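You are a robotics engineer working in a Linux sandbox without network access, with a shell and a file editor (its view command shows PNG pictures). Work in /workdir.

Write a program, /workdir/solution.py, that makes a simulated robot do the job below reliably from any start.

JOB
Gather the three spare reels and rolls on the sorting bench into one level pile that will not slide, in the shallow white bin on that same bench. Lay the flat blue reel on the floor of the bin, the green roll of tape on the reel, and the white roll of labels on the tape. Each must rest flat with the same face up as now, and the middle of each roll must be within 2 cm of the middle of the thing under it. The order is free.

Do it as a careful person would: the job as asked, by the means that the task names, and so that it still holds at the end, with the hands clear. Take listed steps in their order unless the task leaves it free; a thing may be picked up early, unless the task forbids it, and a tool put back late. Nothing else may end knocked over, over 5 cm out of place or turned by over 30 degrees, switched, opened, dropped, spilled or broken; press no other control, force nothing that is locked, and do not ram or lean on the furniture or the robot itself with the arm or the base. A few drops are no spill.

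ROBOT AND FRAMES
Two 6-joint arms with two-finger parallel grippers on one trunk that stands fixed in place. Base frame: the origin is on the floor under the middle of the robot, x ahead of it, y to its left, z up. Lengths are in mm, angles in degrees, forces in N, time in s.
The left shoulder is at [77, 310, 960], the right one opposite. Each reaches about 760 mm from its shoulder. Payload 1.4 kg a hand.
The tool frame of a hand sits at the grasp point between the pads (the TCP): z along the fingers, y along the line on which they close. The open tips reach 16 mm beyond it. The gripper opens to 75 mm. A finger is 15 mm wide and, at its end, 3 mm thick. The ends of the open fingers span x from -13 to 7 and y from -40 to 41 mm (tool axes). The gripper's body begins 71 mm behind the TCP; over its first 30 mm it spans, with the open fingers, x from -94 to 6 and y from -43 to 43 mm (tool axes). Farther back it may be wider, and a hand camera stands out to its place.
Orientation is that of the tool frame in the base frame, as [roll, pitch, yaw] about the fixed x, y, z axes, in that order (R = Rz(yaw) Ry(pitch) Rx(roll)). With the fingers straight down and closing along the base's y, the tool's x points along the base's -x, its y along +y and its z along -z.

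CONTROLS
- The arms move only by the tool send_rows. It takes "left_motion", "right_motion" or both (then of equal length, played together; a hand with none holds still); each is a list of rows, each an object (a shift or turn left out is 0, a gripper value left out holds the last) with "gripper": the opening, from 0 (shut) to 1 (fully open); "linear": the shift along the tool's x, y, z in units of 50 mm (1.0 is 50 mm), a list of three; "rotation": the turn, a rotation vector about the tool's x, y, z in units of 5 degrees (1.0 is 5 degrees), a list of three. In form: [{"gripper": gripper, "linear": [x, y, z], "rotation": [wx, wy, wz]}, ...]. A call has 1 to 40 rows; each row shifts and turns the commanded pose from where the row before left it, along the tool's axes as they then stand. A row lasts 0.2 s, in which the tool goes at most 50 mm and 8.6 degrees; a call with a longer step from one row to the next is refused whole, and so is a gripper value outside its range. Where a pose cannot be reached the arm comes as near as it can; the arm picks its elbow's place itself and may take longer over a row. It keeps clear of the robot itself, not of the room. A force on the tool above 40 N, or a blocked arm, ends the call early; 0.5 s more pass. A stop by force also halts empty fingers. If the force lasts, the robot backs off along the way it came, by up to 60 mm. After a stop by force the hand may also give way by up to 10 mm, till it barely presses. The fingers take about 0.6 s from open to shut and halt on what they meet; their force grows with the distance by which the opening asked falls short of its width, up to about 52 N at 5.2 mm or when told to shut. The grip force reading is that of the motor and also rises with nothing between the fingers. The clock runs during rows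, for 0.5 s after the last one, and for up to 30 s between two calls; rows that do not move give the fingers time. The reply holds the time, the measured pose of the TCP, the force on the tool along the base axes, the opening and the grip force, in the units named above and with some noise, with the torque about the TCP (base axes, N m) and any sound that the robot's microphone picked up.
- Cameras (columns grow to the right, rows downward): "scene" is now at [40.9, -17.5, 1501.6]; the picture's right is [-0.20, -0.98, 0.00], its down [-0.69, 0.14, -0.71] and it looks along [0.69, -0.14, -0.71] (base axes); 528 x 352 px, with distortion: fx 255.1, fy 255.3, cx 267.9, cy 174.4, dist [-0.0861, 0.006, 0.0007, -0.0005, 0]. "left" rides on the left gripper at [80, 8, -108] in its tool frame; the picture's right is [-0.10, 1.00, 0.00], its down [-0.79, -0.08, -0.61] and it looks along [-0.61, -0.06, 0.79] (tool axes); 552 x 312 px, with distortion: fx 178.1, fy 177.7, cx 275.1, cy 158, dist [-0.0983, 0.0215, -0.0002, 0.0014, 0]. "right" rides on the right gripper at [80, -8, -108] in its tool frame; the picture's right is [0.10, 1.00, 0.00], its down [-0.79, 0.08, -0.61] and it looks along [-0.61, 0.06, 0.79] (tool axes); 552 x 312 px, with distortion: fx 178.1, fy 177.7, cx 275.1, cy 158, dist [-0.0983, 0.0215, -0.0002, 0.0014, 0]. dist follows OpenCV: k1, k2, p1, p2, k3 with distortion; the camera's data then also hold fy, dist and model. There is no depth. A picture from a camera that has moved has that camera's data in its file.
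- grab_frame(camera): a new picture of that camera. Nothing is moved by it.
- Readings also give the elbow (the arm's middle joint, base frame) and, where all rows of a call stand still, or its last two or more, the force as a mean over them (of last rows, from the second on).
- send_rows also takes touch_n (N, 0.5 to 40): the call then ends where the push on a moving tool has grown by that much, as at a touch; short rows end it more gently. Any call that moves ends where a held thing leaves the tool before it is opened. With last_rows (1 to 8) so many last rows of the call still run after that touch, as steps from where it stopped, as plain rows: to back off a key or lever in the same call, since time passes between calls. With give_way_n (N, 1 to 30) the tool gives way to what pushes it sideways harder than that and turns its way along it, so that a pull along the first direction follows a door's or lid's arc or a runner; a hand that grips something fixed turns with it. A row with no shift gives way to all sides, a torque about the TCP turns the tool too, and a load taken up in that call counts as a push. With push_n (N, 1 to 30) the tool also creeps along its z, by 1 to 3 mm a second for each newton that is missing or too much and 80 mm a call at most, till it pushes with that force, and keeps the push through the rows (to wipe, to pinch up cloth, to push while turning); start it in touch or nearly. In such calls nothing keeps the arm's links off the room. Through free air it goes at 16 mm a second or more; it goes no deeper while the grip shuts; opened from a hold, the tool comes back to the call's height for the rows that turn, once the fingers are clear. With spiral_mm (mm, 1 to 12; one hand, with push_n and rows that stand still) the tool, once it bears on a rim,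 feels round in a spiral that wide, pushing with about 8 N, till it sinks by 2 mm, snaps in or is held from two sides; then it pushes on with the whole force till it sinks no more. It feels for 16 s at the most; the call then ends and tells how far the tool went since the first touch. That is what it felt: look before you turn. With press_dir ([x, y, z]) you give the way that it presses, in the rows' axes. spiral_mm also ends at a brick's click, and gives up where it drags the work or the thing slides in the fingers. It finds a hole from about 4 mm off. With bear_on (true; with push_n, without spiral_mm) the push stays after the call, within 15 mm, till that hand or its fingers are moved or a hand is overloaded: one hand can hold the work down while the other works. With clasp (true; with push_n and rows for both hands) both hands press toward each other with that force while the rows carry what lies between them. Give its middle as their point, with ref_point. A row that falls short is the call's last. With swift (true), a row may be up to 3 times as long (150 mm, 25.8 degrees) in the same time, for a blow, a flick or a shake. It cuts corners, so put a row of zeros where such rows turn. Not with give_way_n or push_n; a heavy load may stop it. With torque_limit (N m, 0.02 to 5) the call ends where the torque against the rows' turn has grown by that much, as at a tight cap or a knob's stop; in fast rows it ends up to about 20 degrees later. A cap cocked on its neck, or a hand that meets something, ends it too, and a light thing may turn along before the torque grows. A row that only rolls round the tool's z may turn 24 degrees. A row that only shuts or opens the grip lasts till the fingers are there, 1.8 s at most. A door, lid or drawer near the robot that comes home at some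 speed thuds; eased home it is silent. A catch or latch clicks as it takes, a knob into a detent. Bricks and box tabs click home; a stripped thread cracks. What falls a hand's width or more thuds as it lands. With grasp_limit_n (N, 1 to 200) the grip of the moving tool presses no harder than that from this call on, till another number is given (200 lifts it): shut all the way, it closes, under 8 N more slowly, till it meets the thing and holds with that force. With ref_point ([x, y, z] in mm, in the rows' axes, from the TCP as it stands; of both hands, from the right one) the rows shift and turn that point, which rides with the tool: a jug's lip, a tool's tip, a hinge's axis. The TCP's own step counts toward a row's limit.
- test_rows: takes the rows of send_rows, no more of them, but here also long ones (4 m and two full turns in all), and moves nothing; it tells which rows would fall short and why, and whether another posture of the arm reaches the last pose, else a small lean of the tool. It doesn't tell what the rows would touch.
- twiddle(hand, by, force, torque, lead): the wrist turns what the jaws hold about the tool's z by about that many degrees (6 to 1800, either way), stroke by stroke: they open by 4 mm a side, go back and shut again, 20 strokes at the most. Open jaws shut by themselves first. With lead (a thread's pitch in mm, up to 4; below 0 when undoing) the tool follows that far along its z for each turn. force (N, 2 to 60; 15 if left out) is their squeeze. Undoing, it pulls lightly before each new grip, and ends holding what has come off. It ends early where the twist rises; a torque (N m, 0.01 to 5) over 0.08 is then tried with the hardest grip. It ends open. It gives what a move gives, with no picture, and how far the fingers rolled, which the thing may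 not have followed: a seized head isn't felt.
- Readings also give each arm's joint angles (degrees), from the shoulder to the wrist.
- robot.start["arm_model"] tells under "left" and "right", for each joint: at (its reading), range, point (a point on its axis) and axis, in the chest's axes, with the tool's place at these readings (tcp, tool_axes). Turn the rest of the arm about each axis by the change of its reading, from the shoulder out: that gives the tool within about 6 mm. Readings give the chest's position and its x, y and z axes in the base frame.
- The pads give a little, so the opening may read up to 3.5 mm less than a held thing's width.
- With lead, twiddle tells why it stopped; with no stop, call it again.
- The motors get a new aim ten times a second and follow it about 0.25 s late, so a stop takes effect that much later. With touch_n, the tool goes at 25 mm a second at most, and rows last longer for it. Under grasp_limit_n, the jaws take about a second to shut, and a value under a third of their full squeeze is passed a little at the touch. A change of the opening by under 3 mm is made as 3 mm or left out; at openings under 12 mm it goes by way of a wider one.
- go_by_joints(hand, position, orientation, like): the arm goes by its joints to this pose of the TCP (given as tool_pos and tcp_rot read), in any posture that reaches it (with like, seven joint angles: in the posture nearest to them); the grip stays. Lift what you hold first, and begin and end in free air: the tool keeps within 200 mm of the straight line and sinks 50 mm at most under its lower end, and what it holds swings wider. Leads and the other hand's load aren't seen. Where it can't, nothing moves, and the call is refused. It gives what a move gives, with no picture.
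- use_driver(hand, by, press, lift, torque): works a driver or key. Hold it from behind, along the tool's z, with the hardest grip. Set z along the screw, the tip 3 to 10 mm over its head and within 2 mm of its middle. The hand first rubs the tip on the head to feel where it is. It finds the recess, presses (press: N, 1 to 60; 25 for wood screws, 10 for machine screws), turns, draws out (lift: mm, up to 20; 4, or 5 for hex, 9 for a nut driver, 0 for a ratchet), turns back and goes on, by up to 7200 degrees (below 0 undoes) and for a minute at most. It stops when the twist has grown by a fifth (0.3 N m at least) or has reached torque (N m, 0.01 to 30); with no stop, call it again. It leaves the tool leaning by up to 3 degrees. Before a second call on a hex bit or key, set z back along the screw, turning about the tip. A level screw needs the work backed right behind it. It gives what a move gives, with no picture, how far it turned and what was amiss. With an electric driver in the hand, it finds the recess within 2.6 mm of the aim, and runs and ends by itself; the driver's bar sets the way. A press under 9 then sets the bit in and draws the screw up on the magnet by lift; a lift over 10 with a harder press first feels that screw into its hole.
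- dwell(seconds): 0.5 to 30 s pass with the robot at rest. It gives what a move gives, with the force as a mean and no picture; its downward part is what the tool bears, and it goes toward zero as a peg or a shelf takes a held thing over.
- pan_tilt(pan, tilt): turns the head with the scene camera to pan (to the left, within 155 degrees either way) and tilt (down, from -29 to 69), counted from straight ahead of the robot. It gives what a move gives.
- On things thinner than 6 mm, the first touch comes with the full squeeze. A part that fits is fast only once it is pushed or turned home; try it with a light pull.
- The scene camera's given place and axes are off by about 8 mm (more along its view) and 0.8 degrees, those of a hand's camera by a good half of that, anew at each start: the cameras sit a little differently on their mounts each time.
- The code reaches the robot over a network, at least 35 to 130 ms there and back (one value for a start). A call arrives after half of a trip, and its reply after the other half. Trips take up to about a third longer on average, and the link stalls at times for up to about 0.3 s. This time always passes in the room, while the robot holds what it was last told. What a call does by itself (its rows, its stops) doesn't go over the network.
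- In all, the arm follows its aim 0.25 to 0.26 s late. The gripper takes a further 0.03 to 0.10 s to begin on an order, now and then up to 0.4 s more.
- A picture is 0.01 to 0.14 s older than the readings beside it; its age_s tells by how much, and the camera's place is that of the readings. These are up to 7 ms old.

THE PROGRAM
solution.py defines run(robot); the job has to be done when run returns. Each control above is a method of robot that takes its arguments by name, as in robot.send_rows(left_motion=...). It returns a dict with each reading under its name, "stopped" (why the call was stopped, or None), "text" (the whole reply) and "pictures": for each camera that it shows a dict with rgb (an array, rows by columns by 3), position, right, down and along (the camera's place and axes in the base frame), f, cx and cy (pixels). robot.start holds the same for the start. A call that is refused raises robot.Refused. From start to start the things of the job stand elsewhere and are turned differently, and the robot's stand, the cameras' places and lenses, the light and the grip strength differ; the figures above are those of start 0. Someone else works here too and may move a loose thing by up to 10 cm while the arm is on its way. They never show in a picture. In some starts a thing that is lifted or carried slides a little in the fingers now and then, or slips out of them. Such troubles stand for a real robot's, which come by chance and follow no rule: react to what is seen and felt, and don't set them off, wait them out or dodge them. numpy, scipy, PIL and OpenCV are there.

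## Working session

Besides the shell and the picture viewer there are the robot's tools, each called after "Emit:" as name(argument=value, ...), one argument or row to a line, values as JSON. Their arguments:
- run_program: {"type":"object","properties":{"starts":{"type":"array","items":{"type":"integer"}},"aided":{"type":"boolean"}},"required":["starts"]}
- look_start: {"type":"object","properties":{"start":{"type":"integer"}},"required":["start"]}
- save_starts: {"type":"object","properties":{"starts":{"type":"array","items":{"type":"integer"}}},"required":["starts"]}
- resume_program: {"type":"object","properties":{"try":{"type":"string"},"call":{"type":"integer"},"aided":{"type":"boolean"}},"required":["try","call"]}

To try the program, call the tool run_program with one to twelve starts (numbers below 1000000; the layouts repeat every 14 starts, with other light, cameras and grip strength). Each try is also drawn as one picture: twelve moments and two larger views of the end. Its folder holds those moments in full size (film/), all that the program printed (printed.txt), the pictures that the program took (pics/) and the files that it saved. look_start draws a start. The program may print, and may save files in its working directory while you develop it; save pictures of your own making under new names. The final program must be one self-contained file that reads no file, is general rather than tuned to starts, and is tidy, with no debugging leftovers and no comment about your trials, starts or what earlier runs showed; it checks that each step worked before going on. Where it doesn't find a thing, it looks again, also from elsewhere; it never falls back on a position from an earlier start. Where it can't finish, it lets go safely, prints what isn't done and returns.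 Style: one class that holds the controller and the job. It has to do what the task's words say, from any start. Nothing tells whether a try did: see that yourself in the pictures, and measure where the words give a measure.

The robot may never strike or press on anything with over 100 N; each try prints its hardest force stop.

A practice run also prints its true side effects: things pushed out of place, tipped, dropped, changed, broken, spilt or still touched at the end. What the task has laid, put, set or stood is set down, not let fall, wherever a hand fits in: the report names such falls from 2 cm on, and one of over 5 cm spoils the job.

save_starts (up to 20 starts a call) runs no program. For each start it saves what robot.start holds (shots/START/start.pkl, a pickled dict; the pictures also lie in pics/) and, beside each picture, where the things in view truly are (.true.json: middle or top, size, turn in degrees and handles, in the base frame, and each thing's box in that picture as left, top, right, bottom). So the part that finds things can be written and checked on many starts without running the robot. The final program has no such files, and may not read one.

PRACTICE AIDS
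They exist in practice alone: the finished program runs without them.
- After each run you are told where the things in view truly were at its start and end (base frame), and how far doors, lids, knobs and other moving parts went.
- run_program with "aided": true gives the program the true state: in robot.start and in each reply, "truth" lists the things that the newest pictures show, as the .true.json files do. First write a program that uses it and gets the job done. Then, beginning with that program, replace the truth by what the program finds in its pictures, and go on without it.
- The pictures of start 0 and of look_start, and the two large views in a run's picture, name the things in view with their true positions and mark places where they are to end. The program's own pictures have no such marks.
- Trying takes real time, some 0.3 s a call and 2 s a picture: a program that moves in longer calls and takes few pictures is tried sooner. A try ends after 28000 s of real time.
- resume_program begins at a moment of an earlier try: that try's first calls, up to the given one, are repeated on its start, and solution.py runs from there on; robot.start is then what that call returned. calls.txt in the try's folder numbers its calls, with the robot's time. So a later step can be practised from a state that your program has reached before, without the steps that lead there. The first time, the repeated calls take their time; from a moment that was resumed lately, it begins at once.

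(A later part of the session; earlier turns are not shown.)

```bash
cd /workdir; cat dev/part2.py; cat dev/tail.py
```

```text
class Piler:
    """The controller and the job.

    Places on the bench are kept in the head camera's frame; drift[hand] turns them into that hand's frame.
    A step that fails raises RuntimeError, after which the bench is surveyed anew.
    """

    def __init__(self, robot):
        self.robot = robot
        self.reading = robot.start
        self.sag = {hand: np.eye(3) for hand in SIDE}
        self.mount = {hand: np.zeros(3) for hand in SIDE}
        self.drift = {hand: np.zeros(3) for hand in SIDE}
        self.fixtures = None
        self.bin = None
        self.site = np.zeros(3)
        self.tops = {}
        self.pile = []
        self.load = None

    # ------------------------------------------------------------ moving

    def read_axes(self, hand):
        return Rotation.from_euler("xyz", self.reading[hand + "_tcp_rot"], degrees=True).as_matrix()

    def pose(self, hand):
        """The TCP's position and the tool's true axes."""
        return np.array(self.reading[hand + "_tool_pos"]), self.read_axes(hand) @ self.sag[hand]

    def stretch(self, hand, position, axes):
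        return stretch(hand, position, axes @ self.sag[hand].T)

    def within_reach(self, hand, position, axes):
        """The pose, drawn toward the arm as far as is needed to reach it with a bent elbow."""
        bearing, distance, height = to_polar(hand, position)
        for nearer in np.arange(distance, 200, -4.0):
            point = from_polar(hand, bearing, nearer, height)
            if self.stretch(hand, point, axes) < EASY_STRETCH:
                return point, axes
        return position, axes

    def gap(self, hand):
        return self.reading[hand + "_finger_gap"]

    def send(self, hand, rows, **options):
        self.reading = self.robot.send_rows(**{hand + "_motion": rows}, **options)
        if self.load and self.gap(self.load.hand) < 2 * THINGS[self.load.kind].radius - 16:
            kind, self.load = self.load.kind, None
            raise RuntimeError(f"the {THINGS[kind].name} slipped out of the fingers")
        if self.reading["stopped"]:
            raise RuntimeError(f"the {hand} arm was stopped: {self.reading['stopped']}")

    def move(self, hand, *goals, step=30.0):
        """Go through poses. The rows start from the measured pose, so each move takes out the last one's error."""
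        rows, (position, axes), sag = [], self.pose(hand), self.sag[hand]
        for goal in goals:
            for next_position, next_axes in sweep(hand, (position, axes), goal, step):
                rotation = Rotation.from_matrix(sag @ axes.T @ next_axes @ sag.T).as_rotvec(degrees=True)
                rows.append({"linear": (sag @ axes.T @ (next_position - position) / 50).tolist(),
                             "rotation": (rotation / 5).tolist()})
                position, axes = next_position, next_axes
        rows.append({"linear": [0, 0, 0]})
        for first in range(0, len(rows), 40):
            self.send(hand, rows[first:first + 40])

    def settle(self, hand, position, axes, tolerance, step=15.0):
        """Move until the pose reads within a tolerance along, across and above the tool's heading."""
        for _ in range(5):
            self.move(hand, (position, axes), step=step)
            if np.all(np.abs(heading_frame(axes) @ (self.pose(hand)[0] - position)) <= tolerance):
                return

    def rise(self, hand, height):
        """Go up till the TCP reads about as high as asked."""
        position, axes = self.pose(hand)
        for _ in range(4):
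            if self.pose(hand)[0][2] < height - 6:
                self.move(hand, self.within_reach(hand, np.append(position[:2], height), axes), step=20.0)

    def lower(self, hand, position, axes):
        """Sink toward a pose till the hand is held up. Returns how high above the pose it rests.

        The joints' friction also stalls the hand, so a stall that comes early has to stand a deeper command.
        """
        self.settle(hand, position + 16 * UP, axes, (3.5, 3.5, 7))
        height, press, sinking = self.pose(hand)[0][2] - position[2], 0.0, False
        while height > -30 and press < (3 if sinking and height < 10 else 14):
            self.move(hand, (self.pose(hand)[0] - 5 * UP, self.pose(hand)[1]))
            sunk = position[2] + height - self.pose(hand)[0][2]
            height -= sunk
            press, sinking = (press + 5 - sunk, sinking) if sunk < 1.5 else (0.0, True)
        if press > 7:
            self.move(hand, (self.pose(hand)[0] + (press - 3) * UP, self.pose(hand)[1]))
        return height

    def travel(self, hand, position, axes):
        """Go up, across and down, no higher than it takes to clear everything on the way."""
        start, start_axes = self.pose(hand)
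        body = hand_points(OPENING)
        if self.load:
            body = np.vstack([body, self.load.centre + rim_points(self.load.kind) @ self.load.axes.T])
        for height in np.arange(min(start[2], position[2]), 1080, 8.0):
            first, last = (self.within_reach(hand, np.append(point[:2], max(point[2], height)), frame)
                           for point, frame in ((start, start_axes), (position, axes)))
            way = [first] + sweep(hand, first, last, 15.0)
            points = np.vstack([point - self.drift[hand] + body @ frame.T for point, frame in way])
            if points[:, 2].min() > BENCH + 24 and self.clearance(points, self.tops) > 22:
                break
        self.rise(hand, first[0][2])
        self.move(hand, last, self.within_reach(hand, position, axes), step=25.0 if self.load else 40.0)

    def open(self, hand):
        self.load = None
        self.send(hand, [{"gripper": 1.0}, {}])

    def park(self, hand):
        """Take a hand up and aside, out of the head camera's view."""
        bearing = 70 * SIDE[hand]
        goal = from_polar(hand, bearing, 270.0, 1040.0)
        if np.linalg.norm(self.pose(hand)[0] - goal) > 30:
            self.rise(hand, 1010.0)
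            self.move(hand, (goal, attitude(bearing, 20)), step=40.0)

    # ------------------------------------------------------------ seeing

    def hand_view(self, hand, calibrate=False):
        """A hand's picture, placed by the fingers in it and by the tool's true axes."""
        view = make_view(self.robot.grab_frame(camera=hand)["pictures"][hand])
        position, axes = self.pose(hand)
        as_read = self.read_axes(hand)
        view.origin, view.axes = (view.origin - position) @ as_read, view.axes @ as_read
        if calibrate:
            fingers = find_fingers(view, self.gap(hand))
            if fingers.quality > 0.6:
                self.mount[hand] = -fingers.centre
        view.origin = view.origin + self.mount[hand]
        for side in (1, -1):
            hide(view, finger_points(self.gap(hand), side))
        view.origin, view.axes = position + axes @ view.origin, view.axes @ axes.T
        return view

    def level_by(self, hand, view, fit):
        """Learn the arm's sag from something that lies level, right the view, and return where the thing then is."""
        position, axes = self.pose(hand)
        righting = turn_between(fit.axes[:, 2], UP)
        self.sag[hand] = self.read_axes(hand).T @ righting @ axes
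        view.origin, view.axes = position + righting @ (view.origin - position), view.axes @ righting.T
        return position + righting @ (fit.centre - position)

    def sight(self, hand, view, kind, top, leeway):
        """Find a thing that lies flat about an expected top, in the hand's frame."""
        fit = find_near(view, kind, top, leeway)
        if fit.quality < 0.45:
            raise RuntimeError(f"the {THINGS[kind].name} is not where it was")
        if angle_between(fit.axes[:, 2], UP) > 9:
            raise RuntimeError(f"the {THINGS[kind].name} does not lie flat")
        return self.level_by(hand, view, fit)

    def track(self, hand, kind, top):
        """Measure again, from close by, a thing that was just sighted. In the bin a wall may hide it."""
        view = self.hand_view(hand)
        fit = fit_outline(view, partial(round_outline, kind), top, np.eye(3), [4, 4, 4, 1, 1, 0.1], 6.0)
        if fit.quality < 0.2 and not self.in_bin(top):
            raise RuntimeError(f"the {THINGS[kind].name} has moved")
        return self.level_by(hand, view, fit) if fit.quality > 0.45 else top

    def measure_load(self, view):
        """Find how the held thing sits in the fingers now, and mark what it hides."""
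        load = self.load
        position, axes = self.pose(load.hand)
        fit = find_held(view, load.kind, position + axes @ load.centre, axes @ load.axes)
        if fit.quality > 0.5:
            load.centre, load.axes = (fit.centre - position) @ axes, axes.T @ fit.axes
        hide(view, position + (load.centre + rim_points(load.kind) @ load.axes.T) @ axes.T)

    def align_to_bin(self, hand, view):
        """Take the hand's drift from the bin's outline in its view. Returns whether the bin shows well enough."""
        yaw = np.degrees(np.arctan2(self.bin.axes[1, 0], self.bin.axes[0, 0]))
        middle = np.append(self.bin.centre[:2], BENCH + BIN.height)
        expected = middle + self.drift[hand]
        guesses = [(expected, yaw), spot_bin(view, expected, 40.0, yaw + np.array([-4, 0, 4]))]
        fits = [fit_outline(view, bin_outline, point, turn(angle * UP), [15, 15, 6, 1.5, 1.5, 4], 14.0)
                for point, angle in guesses]
        fit = max(fits, key=lambda fit: fit.quality - apart(fit.centre, expected) / 200)
        if fit.quality > 0.7:
            self.drift[hand] = fit.centre - middle
        return fit.quality > 0.7

    def sight_goal(self, hand, view, kind):
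        """Where the held thing's top is to come in the pile, in the hand's frame."""
        expected = self.goal(kind) + self.drift[hand]
        if self.pile:
            rise, under = THINGS[kind].height * UP, self.tops[self.pile[-1]]
            goal = self.sight(hand, view, self.pile[-1], expected - rise, 45.0) + rise
            self.drift[hand] = goal - rise - under
            self.align_to_bin(hand, view)
            under[:2] = (goal - self.drift[hand])[:2]
        elif self.align_to_bin(hand, view):
            goal = self.goal(kind) + self.drift[hand]
        else:
            raise RuntimeError("the white bin is not where it was")
        if apart(goal, expected) > 30:
            self.drift[hand] = np.zeros(3)
            raise RuntimeError("the white bin has moved")
        return goal

    def survey(self):
        """Find the bin, the pile, the loose things and whatever else stands on the bench."""
        for pan, tilt in ((0, 52), (20, 48), (-20, 56)):
            self.reading = self.robot.pan_tilt(pan=pan, tilt=tilt)
            view = make_view(self.robot.grab_frame(camera="scene")["pictures"]["scene"])
            found = find_bin(view)
            if found:
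                self.take_stock(view, found)
                if len(self.tops) == len(ORDER):
                    return
        if self.bin is None:
            raise RuntimeError("the white bin is not to be seen")

    def take_stock(self, view, found):
        """Note all that a view of the head shows, in which the bin was found."""
        self.tops = {kind: self.tops[kind] + (found.centre - self.bin.centre) * [1, 1, 0] for kind in self.pile}
        self.bin = found
        while self.pile and self.shows_loose(view, self.pile[-1]):
            del self.tops[self.pile.pop()]
        for kind in ORDER[len(self.pile):]:
            self.locate(view, kind, HEAD_SPREAD)
        hide(view, bin_points(self.bin))
        for kind, top in self.tops.items():
            hide(view, top + rim_points(kind))
        self.fixtures = map_fixtures(view)

    def shows_loose(self, view, kind):
        """Whether a thing of the pile is gone from its place and lies elsewhere."""
        top = self.tops[kind]
        return (not find_far(view, kind, top - 25, top + 25, top[2], HEAD_SPREAD)
                and bool(find_far(view, kind, MAP_LOW, MAP_HIGH, BENCH + THINGS[kind].height, HEAD_SPREAD)))

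    def locate(self, view, kind, spread):
        """Note where a loose thing lies: on the pile, on the bin's floor or on the bench."""
        goal = self.goal(kind)
        fits = find_far(view, kind, goal - 30, goal + 30, goal[2], spread)
        fits = fits or find_far(view, kind, MAP_LOW, MAP_HIGH, BENCH + THINGS[kind].height, spread)
        if fits:
            self.tops[kind] = self.resting(kind, max(fits, key=lambda fit: fit.quality).centre)

    def search(self, kind):
        """Look with the hands' cameras for a thing that the head does not see."""
        for hand, inward in product(SIDE, (0, 25, 50)):
            bearing = -SIDE[hand] * inward
            self.park(OTHER[hand])
            self.travel(hand, from_polar(hand, bearing, 430.0, 1010.0), attitude(bearing, 15))
            self.locate(self.hand_view(hand, calibrate=True), kind, HAND_SPREAD)
            if kind in self.tops:
                return
        raise RuntimeError(f"the {THINGS[kind].name} is not to be seen")

    # ------------------------------------------------------------ planning

    def in_bin(self, point):
        return beyond_rim(self.bin, point) < 0

    def resting(self, kind, point):
        """The top of a thing that stands at a point: on the pile, on the bin's floor or on the bench."""
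        if self.pile and apart(point, self.tops[self.pile[-1]]) < 35:
            return np.append(point[:2], self.tops[self.pile[-1]][2] + THINGS[kind].height)
        return np.append(point[:2], BENCH + THINGS[kind].height + BIN.floor * self.in_bin(point))

    def clearance(self, points, tops):
        """Least distance from points to the fixtures, the bin's walls and the given things."""
        cells = map_cells(points)
        solids = [(self.fixtures.tall[cells], BENCH + TALL), (self.fixtures.low[cells], BENCH + LOW),
                  (np.abs(beyond_rim(self.bin, points) + BIN.wall / 2) - BIN.wall / 2, BENCH + BIN.height)]
        solids += [(apart(points, top) - THINGS[kind].radius, top[2]) for kind, top in tops.items()]
        return min(np.hypot(np.maximum(beside, 0), np.maximum(points[:, 2] - height, 0)).min()
                   for beside, height in solids)

    def neighbours(self, kind, top):
        """The other things that rise above the foot of one."""
        foot = top[2] - THINGS[kind].height
        return {other: at for other, at in self.tops.items() if other != kind and at[2] > foot + 8}

    def grasps(self, kind, top, run_up=0.0):
        """The cheapest way to hold a thing at a place for each hand and tilt: {(hand, tilt): (cost, heading)}."""
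        body, others, best = hand_points(OPENING), self.neighbours(kind, top), {}
        rise = max(BENCH + BIN.height + 20 + THINGS[kind].height - top[2], 20) if self.in_bin(top) else 0
        for hand, tilt, swing in product(SIDE, TILTS, SWINGS):
            cost = 0.5 * (tilt / 15) ** 2 + (swing / 30) ** 2
< truncated lines 291-326 >
...elf.fixtures.edge[map_cells(top)] > 70 and not self.in_bin(top)
                and self.clearance(top + rim_points(kind), self.neighbours(kind, top)) > 30]

    def draws(self, kind):
        """Ways to pinch a far thing short of its middle and draw it over the bench to where it can be lifted."""
        top, plans = self.tops[kind], []
        others, body = self.neighbours(kind, top), hand_points(OPENING)
        for hand, swing, length in product(SIDE, SWINGS[:5], (45, 65, 90)):
            heading = to_polar(hand, top + self.drift[hand])[0] + swing
            track = np.linspace(0, -length, 6)[:, None, None] * ahead(heading)
            end, ways = top + track[-1, 0], []
            if self.fixtures.edge[map_cells(end)] < 50 or self.clearance(np.vstack(top + track + rim_points(kind)), others) < 5:
                continue
            for tilt, short in product(TILTS[-3:], range(4, 21, 4)):
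                axes = attitude(heading, tilt)
                position = grasp_position(kind, top, axes, short)
                span = self.stretch(hand, position + self.drift[hand], axes)
                room = self.clearance(np.vstack(position + track + body @ axes.T), others)
                if span < FULL_STRETCH + 5 and room > 4:
                    ways.append(((swing / 30) ** 2 + (short / 6) ** 2 + strain(room, span), tilt, short))
            if ways:
                cost, tilt, short = min(ways)
                plans.append(SimpleNamespace(cost=cost + least(self.grasps(kind, end, THINGS[kind].run_up)), hand=hand,
                                             tilt=tilt, take=heading, short=short, top=end))
        return plans

    def plan(self, kind):
        """The next move of a thing: straight to the pile, or first to a spot from where it gets there more easily."""
        def carries(source, target, top, further=0.0):
            return [SimpleNamespace(cost=source[key][0] + target[key][0] + further, hand=key[0], tilt=key[1],
                                    take=source[key][1], short=0, put=target[key][1], top=top, last=not further)
                    for key in source if key in target]

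        run_up = THINGS[kind].run_up
        here, there = self.grasps(kind, self.tops[kind], run_up), self.grasps(kind, self.goal(kind))
        plans = carries(here, there, self.goal(kind))
        if here and min((plan.cost for plan in plans), default=np.inf) > 12:
            for top in self.free_spots(kind):
                between = self.grasps(kind, top, run_up)
                onward = [plan.cost for plan in carries(between, there, top)]
                if onward:
                    plans += carries(here, between, top, min(onward) + 4 + apart(top, self.tops[kind]) / 200)
        if there and not plans:
            plans = self.draws(kind)
        if not plans:
            raise RuntimeError(f"the {THINGS[kind].name} cannot be brought to its place")
        return min(plans, key=lambda plan: plan.cost)

    # ------------------------------------------------------------ handling

    def look_from_above(self, hand, kind, top, heading, tilt):
        """Go to where the hand's camera sees a thing whole. Returns the view and the thing's top in the hand's frame."""
        axes = attitude(heading, tilt)
        self.travel(hand, grasp_position(kind, top, axes) + (65 + tilt) * UP - tilt * ahead(heading), axes)
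        view = self.hand_view(hand, calibrate=True)
        return view, self.sight(hand, view, kind, top, 45.0)

    def approach(self, kind):
        """Plan a carry and look at the thing with the hand that is to take it."""
        plan = self.plan(kind)
        for _ in range(3):
            hand = plan.hand
            self.park(OTHER[hand])
            _, top = self.look_from_above(hand, kind, self.tops[kind] + self.drift[hand], plan.take, plan.tilt)
            if apart(top, self.tops[kind]) < 30:
                self.drift[hand] = top - self.tops[kind]
            else:
                self.tops[kind] = self.resting(kind, top - self.drift[hand])
            plan = self.plan(kind)
            if plan.hand == hand:
                return plan, top
        raise RuntimeError(f"neither hand gets at the {THINGS[kind].name}")

    def pick(self, kind, plan, top):
        """Come down short of a thing, slide the fingers forward round it and close them."""
        def aim(offset):
            return grasp_position(kind, top, axes, plan.short) + offset

        hand, axes = plan.hand, attitude(plan.take, plan.tilt)
        back = -max(THINGS[kind].run_up - plan.short, 0) * ahead(plan.take)
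        self.travel(hand, aim(back + 45 * UP), axes)
        sighted, top = top, self.sight(hand, self.hand_view(hand), kind, top, 25.0)
        if apart(sighted, top) > 15:
            raise RuntimeError(f"the {THINGS[kind].name} has moved")
        for offset, tolerance in ((back + 25 * UP, (6, 2.5, 8)), (back, (5, 1.0, 3)), (0, (3.5, 1.5, 3))):
            for _ in range(3):
                self.settle(hand, aim(offset), axes, tolerance)
                top = self.track(hand, kind, top)
                if np.all(np.abs(heading_frame(axes) @ (aim(offset) - self.pose(hand)[0])) < 1.4 * np.array(tolerance)):
                    break
        self.send(hand, [{"gripper": 0.0}, {}], grasp_limit_n=SQUEEZE)
        if not -12 < self.gap(hand) - 2 * THINGS[kind].radius < 2:
            raise RuntimeError(f"the fingers did not close on the {THINGS[kind].name}")
        position, axes = self.pose(hand)
        self.load = SimpleNamespace(kind=kind, hand=hand, origin=top, heading=plan.take, tilt=plan.tilt,
                                    centre=(top - position) @ axes * [1, 0, 1], axes=axes.T)

    def draw(self, kind, plan, top):
        """Slide a far thing toward the arm."""
        self.pick(kind, plan, top)
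        position, axes = self.pose(plan.hand)
        shift = plan.top - self.tops.pop(kind)
        self.move(plan.hand, (position + shift + 2 * UP, axes), step=10.0)
        self.let_go()
        self.inspect(kind, plan, top + shift, plan.take)

    def load_pose(self, top, heading):
        """The pose that brings the held thing's top to a point, level or, at the end of the arm's reach, nearly so."""
        axes = attitude(heading, self.load.tilt)
        lean = Rotation.from_matrix(turn_between(axes @ self.load.axes[:, 2], UP)).as_rotvec(degrees=True)
        level = turn(lean * min(1, 8 / max(np.linalg.norm(lean), 1e-6))) @ axes
        for extra in (0, 2, 4, 6):
            axes = level @ turn([0, -extra, 0])
            position = top - axes @ self.load.centre
            if self.stretch(self.load.hand, position, axes) < FULL_STRETCH:
                break
        return position, axes

    def set_down(self, top, heading, anyhow=False):
        """Lower the held thing till it rests with its top at about a point, and let go."""
        hand = self.load.hand
        position, axes = self.load_pose(top - CREEP * ahead(to_polar(hand, top)[0]), heading)
        self.move(hand, self.within_reach(hand, np.append(position[:2], self.pose(hand)[0][2]), axes))
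        if abs(self.lower(hand, position, axes)) > 14 and not anyhow:
            raise RuntimeError(f"the {THINGS[self.load.kind].name} did not come to rest at the right height")
        self.let_go()

    def let_go(self):
        hand = self.load.hand
        self.open(hand)
        self.rise(hand, self.pose(hand)[0][2] + 35)

    def inspect(self, kind, plan, expected, heading):
        """Measure where a thing has come to lie; in the bin, against the bin in the same picture."""
        self.tops[kind] = plan.top
        view, top = self.look_from_above(plan.hand, kind, expected, heading, plan.tilt)
        if self.in_bin(plan.top):
            self.align_to_bin(plan.hand, view)
        self.tops[kind] = self.resting(kind, top - self.drift[plan.hand])
        return top - self.drift[plan.hand]

    def carry(self, kind, plan, top):
        """Take a thing to the pile, or to a spot on its way there, and check how it lies."""
        hand = plan.hand
        self.pick(kind, plan, top)
        del self.tops[kind]
        target = plan.top + self.drift[hand]
        if not plan.last:
            stand_off = 30 * UP
        elif self.pile:
            stand_off = (30 + plan.tilt) * UP
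        else:
            stand_off = (BIN.height + 25) * UP - 45 * ahead(plan.put)
        self.travel(hand, *self.load_pose(target + stand_off, plan.put))
        view = self.hand_view(hand)
        self.measure_load(view)
        if plan.last:
            target = self.sight_goal(hand, view, kind)
        self.set_down(target, plan.put, anyhow=not plan.last)
        error = self.inspect(kind, plan, target, plan.put) - self.goal(kind)
        if np.hypot(*error[:2]) < 13 and abs(error[2]) < 10:
            self.pile.append(kind)

    def recover(self):
        """After a failed step: put back what is held, open the hands and take them away."""
        if self.load:
            load = self.load
            self.travel(load.hand, *self.load_pose(load.origin + 25 * UP, load.heading))
            self.set_down(load.origin, load.heading, anyhow=True)
        for hand in SIDE:
            if self.gap(hand) < OPENING - 2:
                self.open(hand)
            self.park(hand)

    # ------------------------------------------------------------ the job

    def advance(self, kind):
        """Bring a thing one step nearer to its place in the pile."""
        if kind not in self.tops:
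            self.search(kind)
        if not self.pile:
            if self.in_bin(self.tops[kind]) and self.site_cost(self.tops[kind], 1) < 60:
                self.pile.append(kind)
                return
            self.choose_site()
        plan, top = self.approach(kind)
        (self.draw if plan.short else self.carry)(kind, plan, top)

    def attempt(self, step, *arguments):
        """Whether a step goes through."""
        try:
            step(*arguments)
        except (RuntimeError, self.robot.Refused) as trouble:
            print(f"Trouble: {trouble}.")
            return False
        return True

    def work(self):
        in_order = False
        for _ in range(MOST_STEPS):
            if not in_order:
                in_order = self.attempt(self.recover) and self.attempt(self.survey)
            elif len(self.pile) < len(ORDER):
                in_order = self.attempt(self.advance, ORDER[len(self.pile)])
        for _ in range(3):
            if self.attempt(self.recover):
                break
        missing = [THINGS[kind].name for kind in ORDER if kind not in self.pile]
        print("Not piled in the white bin: " + ", ".join(missing) + "." if missing else "The pile is in the white bin.")


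def run(robot):
    Piler(robot).work()


# ======== development only
import pickle as _pk, time as _tm, traceback as _tb
_LOG = []; _TXT = []; _ST = {'depth': 0, 'truth': {}, 'pic': None, 'npic': 0}
np.set_printoptions(precision=1, suppress=True, linewidth=250)
_NM = {'reel': 'terminal reel', 'tape': 'insulating tape', 'labels': 'label roll', 'bin': 'parts bin'}
def _say(*a): _TXT.append('  ' * _ST['depth'] + ' '.join(str(x) for x in a))
def _short(v):
    if isinstance(v, np.ndarray):
        if v.shape == (3, 3): return 'R(h%.0f t%.1f r%.1f)' % (np.degrees(np.arctan2(-v[0, 1], v[1, 1])), np.degrees(np.arccos(np.clip(-v[2, 2], -1, 1))), np.degrees(v[2, 1]))
        return str(v) if v.size < 7 else 'arr'
    if isinstance(v, SimpleNamespace):
        if hasattr(v, 'rgb'): return 'view'
        return '{' + ' '.join(f'{k}={_short(x)}' for k, x in vars(v).items()) + '}'
    if isinstance(v, (tuple, list)): return '(' + ', '.join(_short(x) for x in v) + ')'
    if isinstance(v, float): return '%.1f' % v
    return str(v)
class _Spy:
    def __init__(s, r): s.r = r; s.start = r.start; s.Refused = r.Refused; s.n = 0; s.last = r.start
    def __getattr__(s, name):
        def call(**k):
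            r = getattr(s.r, name)(**k); s.n += 1
            for t in r.get('truth', []): _ST['truth'][t['name']] = t
            if name == 'grab_frame':
                _ST['npic'] += 1; _ST['pic'] = _ST['npic']
                _LOG.append(('grab', k['camera'], r, s.last, dict(_ST['truth']), _ST['npic']))
                _say('#%d PIC %d %s' % (s.n, _ST['npic'], k['camera']), *['%s%s t%s' % (a, np.array(t['centre']), t['tilt']) for a, b in _NM.items() for t in r.get('truth', []) if t['name'] == b])
            else:
                s.last = r; _LOG.append((name, k, r))
                for h in SIDE:
                    if h + '_motion' in k:
                        _say('#%d' % s.n, 't%.1f' % r['time'], h[0], len(k[h + '_motion']), 'rows ->', np.array(r[h + '_tool_pos']), 'F', np.array(r[h + '_contact_force']), 'gap', r[h + '_finger_gap'], r[h + '_gripper_force'], r['stopped'] or '', *[x for x in r if 'reach' in x or 'sound' in x or 'heard' in x], *([r['text'][-200:]] if r['stopped'] else []))
            return r
        return call
def _trace(name):
    f = getattr(Piler, name)
    def g(self, *a, **k):
        _say(name, *[_short(x) for x in a]); _ST['depth'] += 1
        try:
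            v = f(self, *a, **k)
            if v is not None: _say('=>', _short(v))
            return v
        except Exception as e:
            _say('!!', repr(e)); raise
        finally: _ST['depth'] -= 1
    setattr(Piler, name, g)
for _n in ('rise settle travel park sight track measure_load sight_goal align_to_bin survey plan look_from_above approach pick set_down carry recover draw choose_site search inspect hover lower').split():
    if hasattr(Piler, _n): _trace(_n)
_fit = fit_outline
def fit_outline(view, outline, centre, axes, spread, slack=8.0):
    o = _fit(view, outline, centre, axes, spread, slack)
    what = getattr(outline, 'args', ['bin'])[0]
    _LOG.append(('fit', _ST['pic'], what, o, {k: getattr(view, k) for k in ('origin', 'axes')}, (centre, axes, spread, slack)))
    if (o.quality > .4 and (slack != 8 or what == 'bin')) or spread[0] in (4, 5): _say('fit', what, 'q%.2f' % o.quality, o.centre, 'moved', o.centre - centre, 'n', np.degrees(o.axes[:2, 2]), 'doubt', o.doubt[:4])
    return o
_near = find_near
def find_near(view, kind, top, leeway):
    _LOG.append(('near', _ST['pic'], kind, top, leeway, view.origin, view.axes, np.packbits(view.shown > .5)))
    global _say
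    keep = _say; _say = lambda *a: None
    try: o = _near(view, kind, top, leeway)
    finally: _say = keep
    _say('near', kind, 'q%.2f' % o.quality, o.centre, 'n', np.degrees(o.axes[:2, 2]), 'doubt', o.doubt[:4])
    return o
def run(robot):
    import builtins
    global print
    def print(*a): builtins.print(*a); _say('PRINT', *a)
    p = Piler(_Spy(robot))
    try: p.work()
    except Exception: builtins.print(_tb.format_exc()[-900:])
    finally:
        builtins.print('time', p.reading['time'], 'pics', _ST['npic'], 'calls', p.robot.n)
        open('trace.txt', 'w').write('\n'.join(_TXT) + '\n'); _pk.dump(_LOG, open('log.pkl', 'wb'))
```

```bash
cd /workdir; sed -n 283,332p dev/part2.py; cat dev/brief.py; ls runs | tail -20
```

```text
        return {other: at for other, at in self.tops.items() if other != kind and at[2] > foot + 8}

    def grasps(self, kind, top, run_up=0.0):
        """The cheapest way to hold a thing at a place for each hand and tilt: {(hand, tilt): (cost, heading)}."""
        body, others, best = hand_points(OPENING), self.neighbours(kind, top), {}
        rise = max(BENCH + BIN.height + 20 + THINGS[kind].height - top[2], 20) if self.in_bin(top) else 0
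        for hand, tilt, swing in product(SIDE, TILTS, SWINGS):
            cost = 0.5 * (tilt / 15) ** 2 + (swing / 30) ** 2
            if cost >= best.get((hand, tilt), (np.inf,))[0]:
                continue
            heading = to_polar(hand, top + self.drift[hand])[0] + swing
            axes = attitude(heading, tilt)
            position = grasp_position(kind, top, axes)
            span = max(self.stretch(hand, position + self.drift[hand] + shift, axes)
                       for shift in (0, rise * (UP - ahead(heading) / 6)))
            if span > FULL_STRETCH:
                continue
            room = self.clearance(np.vstack([position - back * ahead(heading) + body @ axes.T for back in (0, run_up)]), others)
            cost += strain(room, span)
            if room > 4 and cost < best.get((hand, tilt), (np.inf,))[0]:
                best[hand, tilt] = (cost, heading)
        return best

    def site_cost(self, point, first):
        """How hard it is to build the pile at a point of the bin's floor, from a given thing on."""
        heights = BENCH + BIN.floor + np.cumsum([THINGS[kind].height for kind in ORDER])
        return sum(least(self.grasps(kind, np.append(point[:2], z))) for kind, z in list(zip(ORDER, heights))[first:])

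    def choose_site(self):
        """Choose where the pile is to stand: in the bin's middle, unless the hands get there badly."""
        sites = [self.bin.axes @ [x, y, 0] for x in (0, -35, 35) for y in (0, -14, 14)]
        if self.site_cost(self.bin.centre, 0) < 20:
            self.site = sites[0]
        else:
            self.site = min(sites, key=lambda site: self.site_cost(self.bin.centre + site, 0) + np.linalg.norm(site) / 8)

    def goal(self, kind):
        """Where a thing's top is to be in the pile."""
        return self.resting(kind, self.tops[self.pile[-1]] if self.pile else self.bin.centre + self.site)

    def free_spots(self, kind):
        """Places on the bench, between the arms, where a thing can be put down for a while."""
        grid = level_grid((360, -240), (620, 260), BENCH + THINGS[kind].height, 40.0).reshape(-1, 3)
        return [top for top in grid if self.fixtures.edge[map_cells(top)] > 70 and not self.in_bin(top)
                and self.clearance(top + rim_points(kind), self.neighbours(kind, top)) > 30]

    def draws(self, kind):
        """Ways to pinch a far thing short of its middle and draw it over the bench to where it can be lifted."""
        top, plans = self.tops[kind], []
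        others, body = self.neighbours(kind, top), hand_points(OPENING)
"""brief.py glob : the steps of each try, with the set-down's error along and across the arm"""
import re,sys,glob,numpy as np
arr=lambda s:np.array(s.split(),float)
for f in sorted(sum((glob.glob(f'/workdir/runs/{g}/trace.txt') for g in sys.argv[1:]),[])):
    L=open(f).read().split('\n'); out=[]
    for i,l in enumerate(L):
        m=re.match(r'(carry|draw) (\w+) \{cost=(\S+) hand=(\w+) tilt=(\d+)',l)
        if l.startswith('PRINT Trouble'): out.append('!'+l[15:].replace('the ','')[:34])
        if not m: continue
        j=i+1
        while j<len(L) and L[j].startswith(' '): j+=1
        B='\n'.join(L[i:j]); s='%s%s%s%s c%.0f n%d'%('D' if m.group(1)=='draw' else '',m.group(2)[0].upper(),m.group(4)[0],m.group(5),float(m.group(3)),len(re.findall(r'#\d+ t',B)))
        h=re.search(r'\n      => (-?[\d.]+)\n',B[B.find('  set_down'):]); P=[x for x in L[i:j] if ' PIC ' in x]
        if h and 'last=True' in l and '  inspect' in B:
            g=lambda k:arr(re.search(k+r'\[(.*?)\]',P[-1]).group(1)) if k+'[' in P[-1] else np.full(3,np.nan)
            d=g(m.group(2))-g(dict(reel='bin',tape='reel',labels='tape')[m.group(2)]); u=g('bin')[:2]-[60,300 if m.group(4)=='left' else -300]; u/=np.linalg.norm(u)
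            s+=' [%+.0f %+.0f h%+.0f]'%(d[:2]@u,d[1]*u[0]-d[0]*u[1],float(h.group(1)))+' a%d/%d'%(B.count('=> True'),B.count('align_to_bin'))
        out.append(s)
    print(f.split('/')[-2][4:].replace('start',''),' | '.join(out))
008_start8
008_start9
009_start1
009_start11
009_start12
009_start13
009_start8
010_start1
010_start13
010_start15
010_start27
011_start15
012_start14
012_start15
012_start16
012_start17
012_start18
012_start29
012_start41
012_start43
```

Emit:
run_program(
  starts=[19,20,21,22,23,24,25,26],
  aided=true,
)

```text
start 19: the program ran to its end; ended at 125 s after 95 calls; force stops 0; side effects: none; picture: runs/013_start19/film.png
truly, at the start (base frame, mm): terminal reel middle [572.0, 94.0, 831.0], turned 153.0 degrees; parts bin middle [439.0, -76.0, 845.0], turned -158.0 degrees; insulating tape middle [409.0, 255.0, 829.0], turned 109.0 degrees; label roll middle [357.0, -270.0, 842.0], turned -152.0 degrees; pinion motor middle [488.0, 359.0, 841.0], turned 166.0 degrees; pinion motor middle [493.0, 404.0, 841.0], turned 27.0 degrees; pinion motor middle [539.0, 358.0, 841.0], turned 27.0 degrees; pinion motor middle [537.0, 405.0, 841.0], turned 96.0 degrees; pinion motor middle [492.0, 452.0, 841.0], turned 57.0 degrees; pinion motor middle [582.0, 357.0, 841.0], turned -103.0 degrees; pinion motor middle [536.0, 451.0, 841.0], turned 131.0 degrees; pinion motor middle [488.0, 496.0, 841.0], turned 158.0 degrees; pinion motor middle [583.0, 403.0, 841.0], turned -122.0 degrees; parts tray middle [560.0, 450.0, 828.0], turned -90.0 degrees
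truly, at the end (base frame, mm): terminal reel middle [436.0, -71.0, 835.0], turned 130.0 degrees; parts bin middle [439.0, -76.0, 845.0], turned -158.0 degrees; insulating tape middle [436.0, -71.0, 855.0], turned 72.0 degrees; label roll middle [434.0, -72.0, 887.0], turned -127.0 degrees; pinion motor middle [492.0, 543.0, 841.0], turned 64.0 degrees; pinion motor middle [488.0, 496.0, 841.0], turned 158.0 degrees; pinion motor middle [492.0, 452.0, 841.0], turned 57.0 degrees; pinion motor middle [493.0, 404.0, 841.0], turned 27.0 degrees; pinion motor middle [539.0, 540.0, 841.0], turned -58.0 degrees; pinion motor middle [538.0, 496.0, 841.0], turned 46.0 degrees
The pile is in the white bin.
time 125.0 pics 22 calls 95

start 20: the program ran to its end; ended at 125 s after 97 calls; force stops 0; side effects: none; picture: runs/013_start20/film.png
truly, at the start (base frame, mm): terminal reel middle [554.0, 192.0, 831.0], turned -55.0 degrees; parts bin middle [512.0, -42.0, 845.0], turned 86.0 degrees; insulating tape middle [439.0, 234.0, 829.0], turned 50.0 degrees; label roll middle [501.0, -193.0, 842.0], turned -85.0 degrees; pinion motor middle [538.0, 459.0, 841.0], turned 166.0 degrees; pinion motor middle [543.0, 504.0, 841.0], turned 27.0 degrees; pinion motor middle [542.0, 552.0, 841.0], turned 57.0 degrees; pinion motor middle [538.0, 596.0, 841.0], turned 158.0 degrees; pinion motor middle [542.0, 643.0, 841.0], turned 64.0 degrees; pinion motor middle [587.0, 505.0, 841.0], turned 96.0 degrees; pinion motor middle [586.0, 551.0, 841.0], turned 131.0 degrees; pinion motor middle [589.0, 458.0, 841.0], turned 27.0 degrees; pinion motor middle [588.0, 596.0, 841.0], turned 46.0 degrees; pinion motor middle [589.0, 640.0, 841.0], turned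 -58.0 degrees; parts tray middle [610.0, 550.0, 828.0], turned -90.0 degrees; pinion motor middle [633.0, 503.0, 841.0], turned -122.0 degrees
truly, at the end (base frame, mm): terminal reel middle [508.0, -42.0, 835.0], turned -65.0 degrees; parts bin middle [512.0, -42.0, 845.0], turned 86.0 degrees; insulating tape middle [513.0, -43.0, 855.0], turned 23.0 degrees; label roll middle [511.0, -43.0, 887.0], turned 20.0 degrees; pinion motor middle [538.0, 596.0, 841.0], turned 158.0 degrees; pinion motor middle [542.0, 552.0, 841.0], turned 57.0 degrees; pinion motor middle [543.0, 504.0, 841.0], turned 27.0 degrees; pinion motor middle [542.0, 643.0, 841.0], turned 64.0 degrees
The pile is in the white bin.
time 125.0 pics 23 calls 97

start 21: the program ran to its end; ended at 165 s after 134 calls; force stops 0; side effects: none; picture: runs/013_start21/film.png
truly, at the start (base frame, mm): terminal reel middle [637.0, 141.0, 831.0], turned -173.0 degrees; parts bin middle [522.0, -117.0, 845.0], turned 170.0 degrees; insulating tape middle [406.0, 42.0, 829.0], turned 91.0 degrees; label roll middle [450.0, -262.0, 842.0], turned 101.0 degrees; pinion motor middle [542.0, 452.0, 841.0], turned 57.0 degrees; pinion motor middle [538.0, 496.0, 841.0], turned 158.0 degrees; pinion motor middle [543.0, 404.0, 841.0], turned 27.0 degrees; pinion motor middle [538.0, 359.0, 841.0], turned 166.0 degrees; pinion motor middle [542.0, 543.0, 841.0], turned 64.0 degrees; pinion motor middle [586.0, 451.0, 841.0], turned 131.0 degrees; pinion motor middle [587.0, 405.0, 841.0], turned 96.0 degrees; pinion motor middle [588.0, 496.0, 841.0], turned 46.0 degrees; pinion motor middle [589.0, 358.0, 841.0], turned 27.0 degrees; pinion motor middle [589.0, 540.0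, 841.0], turned -58.0 degrees; parts tray middle [610.0, 450.0, 828.0], turned -90.0 degrees; pinion motor middle [634.0, 451.0, 841.0], turned 80.0 degrees
truly, at the end (base frame, mm): terminal reel middle [522.0, -123.0, 835.0], turned -174.0 degrees; parts bin middle [522.0, -117.0, 845.0], turned 170.0 degrees; insulating tape middle [519.0, -124.0, 855.0], turned 98.0 degrees; label roll middle [515.0, -126.0, 887.0], turned 116.0 degrees; pinion motor middle [542.0, 543.0, 841.0], turned 64.0 degrees; pinion motor middle [538.0, 496.0, 841.0], turned 158.0 degrees; pinion motor middle [542.0, 452.0, 841.0], turned 57.0 degrees
Trouble: the blue reel is not where it was.
The pile is in the white bin.
time 165.2 pics 33 calls 134

start 22: the program ran to its end; ended at 162 s after 113 calls; force stops 0; side effects: none; picture: runs/013_start22/film.png
truly, at the start (base frame, mm): terminal reel middle [531.0, 89.0, 831.0], turned -37.0 degrees; parts bin middle [465.0, -74.0, 845.0], turned -159.0 degrees; insulating tape middle [366.0, 188.0, 829.0], turned -10.0 degrees; label roll middle [536.0, -320.0, 842.0], turned 144.0 degrees; pinion motor middle [438.0, 259.0, 841.0], turned 166.0 degrees; pinion motor middle [443.0, 304.0, 841.0], turned 27.0 degrees; pinion motor middle [489.0, 258.0, 841.0], turned 27.0 degrees; pinion motor middle [487.0, 305.0, 841.0], turned 96.0 degrees; pinion motor middle [442.0, 352.0, 841.0], turned 57.0 degrees; pinion motor middle [532.0, 257.0, 841.0], turned -103.0 degrees; pinion motor middle [486.0, 351.0, 841.0], turned 131.0 degrees; pinion motor middle [533.0, 303.0, 841.0], turned -122.0 degrees; pinion motor middle [438.0, 396.0, 841.0], turned 158.0 degrees; pinion motor middle [578.0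, 256.0, 841.0], turned -103.0 degrees; parts tray middle [510.0, 350.0, 828.0], turned -90.0 degrees; pinion motor middle [534.0, 351.0, 841.0], turned 80.0 degrees
truly, at the end (base frame, mm): terminal reel middle [466.0, -74.0, 835.0], turned -54.0 degrees; parts bin middle [465.0, -74.0, 845.0], turned -159.0 degrees; insulating tape middle [468.0, -80.0, 855.0], turned -51.0 degrees; label roll middle [465.0, -81.0, 887.0], turned -155.0 degrees; pinion motor middle [442.0, 443.0, 841.0], turned 64.0 degrees; pinion motor middle [438.0, 396.0, 841.0], turned 158.0 degrees; pinion motor middle [489.0, 440.0, 841.0], turned -58.0 degrees; pinion motor middle [442.0, 352.0, 841.0], turned 57.0 degrees; sealed motor can carton middle [530.0, -650.0, 885.0], turned -92.0 degrees; pinion motor middle [488.0, 396.0, 841.0], turned 46.0 degrees; pinion motor middle [443.0, 304.0, 841.0], turned 27.0 degrees
Trouble: the green tape is not where it was.
The pile is in the white bin.
time 161.8 pics 28 calls 113

start 23: the program ran to its end; ended at 204 s after 153 calls; force stops 0; side effects: none; picture: runs/013_start23/film.png
truly, at the start (base frame, mm): terminal reel middle [542.0, 120.0, 831.0], turned 22.0 degrees; parts bin middle [540.0, -163.0, 845.0], turned -84.0 degrees; insulating tape middle [500.0, 6.0, 829.0], turned -11.0 degrees; label roll middle [396.0, -167.0, 842.0], turned 93.0 degrees; pinion motor middle [538.0, 446.0, 841.0], turned 158.0 degrees; pinion motor middle [542.0, 402.0, 841.0], turned 57.0 degrees; pinion motor middle [542.0, 493.0, 841.0], turned 64.0 degrees; pinion motor middle [543.0, 354.0, 841.0], turned 27.0 degrees; pinion motor middle [538.0, 309.0, 841.0], turned 166.0 degrees; pinion motor middle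 [588.0, 446.0, 841.0], turned 46.0 degrees; pinion motor middle [586.0, 401.0, 841.0], turned 131.0 degrees; pinion motor middle [589.0, 490.0, 841.0], turned -58.0 degrees; pinion motor middle [587.0, 355.0, 841.0], turned 96.0 degrees; pinion motor middle [589.0, 308.0, 841.0], turned 27.0 degrees; parts tray middle [610.0, 400.0, 828.0], turned -90.0 degrees; pinion motor middle [633.0, 448.0, 841.0], turned 117.0 degrees
truly, at the end (base frame, mm): terminal reel middle [541.0, -169.0, 835.0], turned -7.0 degrees; parts bin middle [540.0, -163.0, 845.0], turned -84.0 degrees; insulating tape middle [540.0, -172.0, 855.0], turned -43.0 degrees; label roll middle [535.0, -173.0, 887.0], turned 87.0 degrees; pinion motor middle [542.0, 493.0, 841.0], turned 64.0 degrees; pinion motor middle [538.0, 446.0, 841.0], turned 158.0 degrees
Trouble: the blue reel slipped out of the fingers.
Trouble: the green tape is not where it was.
The pile is in the white bin.
time 203.8 pics 39 calls 153

start 24: the program ran to its end; ended at 138 s after 116 calls; force stops 0; side effects: none; picture: runs/013_start24/film.png
truly, at the start (base frame, mm): terminal reel middle [479.0, 254.0, 831.0], turned -173.0 degrees; parts bin middle [410.0, 36.0, 845.0], turned -91.0 degrees; insulating tape middle [361.0, 254.0, 829.0], turned 153.0 degrees; label roll middle [519.0, -236.0, 842.0], turned 119.0 degrees; pinion motor middle [488.0, 359.0, 841.0], turned 166.0 degrees; pinion motor middle [493.0, 404.0, 841.0], turned 27.0 degrees; pinion motor middle [539.0, 358.0, 841.0], turned 27.0 degrees; pinion motor middle [492.0, 452.0, 841.0], turned 57.0 degrees; pinion motor middle [582.0, 357.0, 841.0], turned -103.0 degrees; pinion motor middle [488.0, 496.0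, 841.0], turned 158.0 degrees; pinion motor middle [583.0, 403.0, 841.0], turned -122.0 degrees; sealed motor can carton middle [580.0, -550.0, 885.0], turned -92.0 degrees; parts tray middle [560.0, 450.0, 828.0], turned -90.0 degrees; pinion motor middle [538.0, 496.0, 841.0], turned 46.0 degrees; pinion motor middle [492.0, 543.0, 841.0], turned 64.0 degrees; pinion motor middle [628.0, 356.0, 841.0], turned -103.0 degrees
truly, at the end (base frame, mm): terminal reel middle [405.0, 37.0, 835.0], turned 179.0 degrees; parts bin middle [410.0, 36.0, 845.0], turned -91.0 degrees; insulating tape middle [405.0, 39.0, 855.0], turned 127.0 degrees; label roll middle [404.0, 38.0, 887.0], turned 151.0 degrees; pinion motor middle [488.0, 496.0, 841.0], turned 158.0 degrees; pinion motor middle [492.0, 543.0, 841.0], turned 64.0 degrees; pinion motor middle [492.0, 452.0, 841.0], turned 57.0 degrees; pinion motor middle [493.0, 404.0, 841.0], turned 27.0 degrees; pinion motor middle [488.0, 359.0, 841.0], turned 166.0 degrees; pinion motor middle [539.0, 540.0, 841.0], turned -58.0 degrees; pinion motor middle [538.0, 496.0, 841.0], turned 46.0 degrees; pinion motor middle [536.0, 451.0, 841.0], turned 131.0 degrees; pinion motor middle [537.0, 405.0, 841.0], turned 96.0 degrees; sealed motor can carton middle [580.0, -550.0, 885.0], turned -92.0 degrees
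Trouble: the green tape slipped out of the fingers.
The pile is in the white bin.
time 137.8 pics 30 calls 116

start 25: the program ran to its end; ended at 152 s after 116 calls; force stops 0; side effects: none; picture: runs/013_start25/film.png
truly, at the start (base frame, mm): terminal reel middle [606.0, 63.0, 831.0], turned 139.0 degrees; parts bin middle [444.0, -121.0, 845.0], turned -18.0 degrees; insulating tape middle [382.0, 40.0, 829.0], turned -158.0 degrees; label roll middle [624.0, -333.0, 842.0], turned 59.0 degrees; pinion motor middle [488.0, 446.0, 841.0], turned 158.0 degrees; pinion motor middle [492.0, 402.0, 841.0], turned 57.0 degrees; pinion motor middle [492.0, 493.0, 841.0], turned 64.0 degrees; pinion motor middle [493.0, 354.0, 841.0], turned 27.0 degrees; pinion motor middle [488.0, 309.0, 841.0], turned 166.0 degrees; pinion motor middle [538.0, 446.0, 841.0], turned 46.0 degrees; pinion motor middle [536.0, 401.0, 841.0], turned 131.0 degrees; pinion motor middle [539.0, 490.0, 841.0], turned -58.0 degrees; pinion motor middle [537.0, 355.0, 841.0], turned 96.0 degrees; pinion motor middle [539.0, 308.0, 841.0], turned 27.0 degrees; parts tray middle [560.0, 400.0, 828.0], turned -90.0 degrees; pinion motor middle [583.0, 448.0, 841.0], turned 117.0 degrees
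truly, at the end (base frame, mm): terminal reel middle [438.0, -114.0, 835.0], turned 63.0 degrees; parts bin middle [444.0, -122.0, 845.0], turned -18.0 degrees; insulating tape middle [437.0, -118.0, 855.0], turned 165.0 degrees; label roll middle [437.0, -119.0, 887.0], turned 133.0 degrees; pinion motor middle [492.0, 493.0, 841.0], turned 64.0 degrees; pinion motor middle [488.0, 446.0, 841.0], turned 158.0 degrees; pinion motor middle [492.0, 402.0, 841.0], turned 57.0 degrees; pinion motor middle [539.0, 490.0, 841.0], turned -58.0 degrees; pinion motor middle [493.0, 354.0, 841.0], turned 27.0 degrees; pinion motor middle [538.0, 446.0, 841.0], turned 46.0 degrees
Trouble: the blue reel is not where it was.
The pile is in the white bin.
time 152.2 pics 30 calls 116

start 26: the program ran to its end; ended at 130 s after 97 calls; force stops 0; side effects: none; picture: runs/013_start26/film.png
truly, at the start (base frame, mm): terminal reel middle [637.0, 158.0, 831.0], turned 85.0 degrees; parts bin middle [486.0, -83.0, 845.0], turned -90.0 degrees; insulating tape middle [422.0, 179.0, 829.0], turned -129.0 degrees; label roll middle [396.0, -345.0, 842.0], turned 166.0 degrees; pinion motor middle [538.0, 446.0, 841.0], turned 158.0 degrees; pinion motor middle [542.0, 493.0, 841.0], turned 64.0 degrees; pinion motor middle [542.0, 402.0, 841.0], turned 57.0 degrees; pinion motor middle [543.0, 354.0, 841.0], turned 27.0 degrees; pinion motor middle [538.0, 309.0, 841.0], turned 166.0 degrees; pinion motor middle [588.0, 446.0, 841.0], turned 46.0 degrees; pinion motor middle [589.0, 490.0, 841.0], turned -58.0 degrees; pinion motor middle [586.0, 401.0, 841.0], turned 131.0 degrees; pinion motor middle [587.0, 355.0, 841.0], turned 96.0 degrees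; parts tray middle [610.0, 400.0, 828.0], turned -90.0 degrees; pinion motor middle [589.0, 308.0, 841.0], turned 27.0 degrees; pinion motor middle [632.0, 491.0, 841.0], turned -145.0 degrees
truly, at the end (base frame, mm): terminal reel middle [481.0, -85.0, 835.0], turned 85.0 degrees; parts bin middle [486.0, -83.0, 845.0], turned -90.0 degrees; insulating tape middle [489.0, -84.0, 855.0], turned -157.0 degrees; label roll middle [486.0, -85.0, 887.0], turned -154.0 degrees; pinion motor middle [542.0, 493.0, 841.0], turned 64.0 degrees
The pile is in the white bin.
time 129.8 pics 23 calls 97
```

```bash
cd /workdir; python3 dev/brief.py '013*'
```

```text
19 Rl25 c3 n22 [-6 +1 h-0] a2/2 | Tl25 c3 n20 [+0 +0 h+3] a2/2 | Lr15 c1 n21 [-2 +0 h+1] a1/2
20 Rl30 c5 n21 [-3 -2 h-0] a2/2 | Tl30 c4 n21 [+5 +2 h+3] a2/2 | Lr30 c20 n23 [-2 +1 h-0] a2/2
21 Rl30 c17 n1 | !blue reel is not where it was. | Rl20 c14 n21 | Rr25 c6 n26 [-3 -5 h+0] a2/2 | Tr15 c2 n20 [-3 +0 h+3] a2/2 | Lr15 c1 n17 [-4 -0 h+1] a2/2
22 Rl35 c7 n20 [+1 +1 h+2] a2/2 | Tl30 c4 n1 | !green tape is not where it was. | Tl30 c4 n21 [+6 -4 h+2] a2/2 | Lr15 c3 n22 [-3 +1 h+1] a1/2
23 Rl15 c12 n11 | !blue reel slipped out of fingers. | Rr30 c4 n22 [-1 -6 h+11] a2/2 | Tr20 c4 n1 | !green tape is not where it was. | Tl40 c14 n21 | Tr15 c1 n20 [-2 -3 h+4] a2/2 | Lr15 c1 n18 [-5 +0 h+0] a2/2
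24 Rl15 c1 n23 [-5 -2 h-1] a2/2 | Tl15 c1 n7 | !green tape slipped out of fingers. | Tl15 c1 n19 [-2 +2 h+4] a2/2 | Lr25 c3 n22 [-1 -0 h+0] a2/2
25 Rl35 c10 n1 | !blue reel is not where it was. | Rl35 c11 n27 [-10 +1 h+2] a2/2 | Tr15 c1 n21 [-3 -3 h+2] a2/2 | Lr35 c9 n22 [-0 -1 h+1] a2/2
26 Rl35 c7 n24 [-2 -5 h+4] a2/2 | Tr30 c4 n20 [+7 -2 h+1] a2/2 | Lr15 c1 n20 [-3 +0 h+2] a2/2
```

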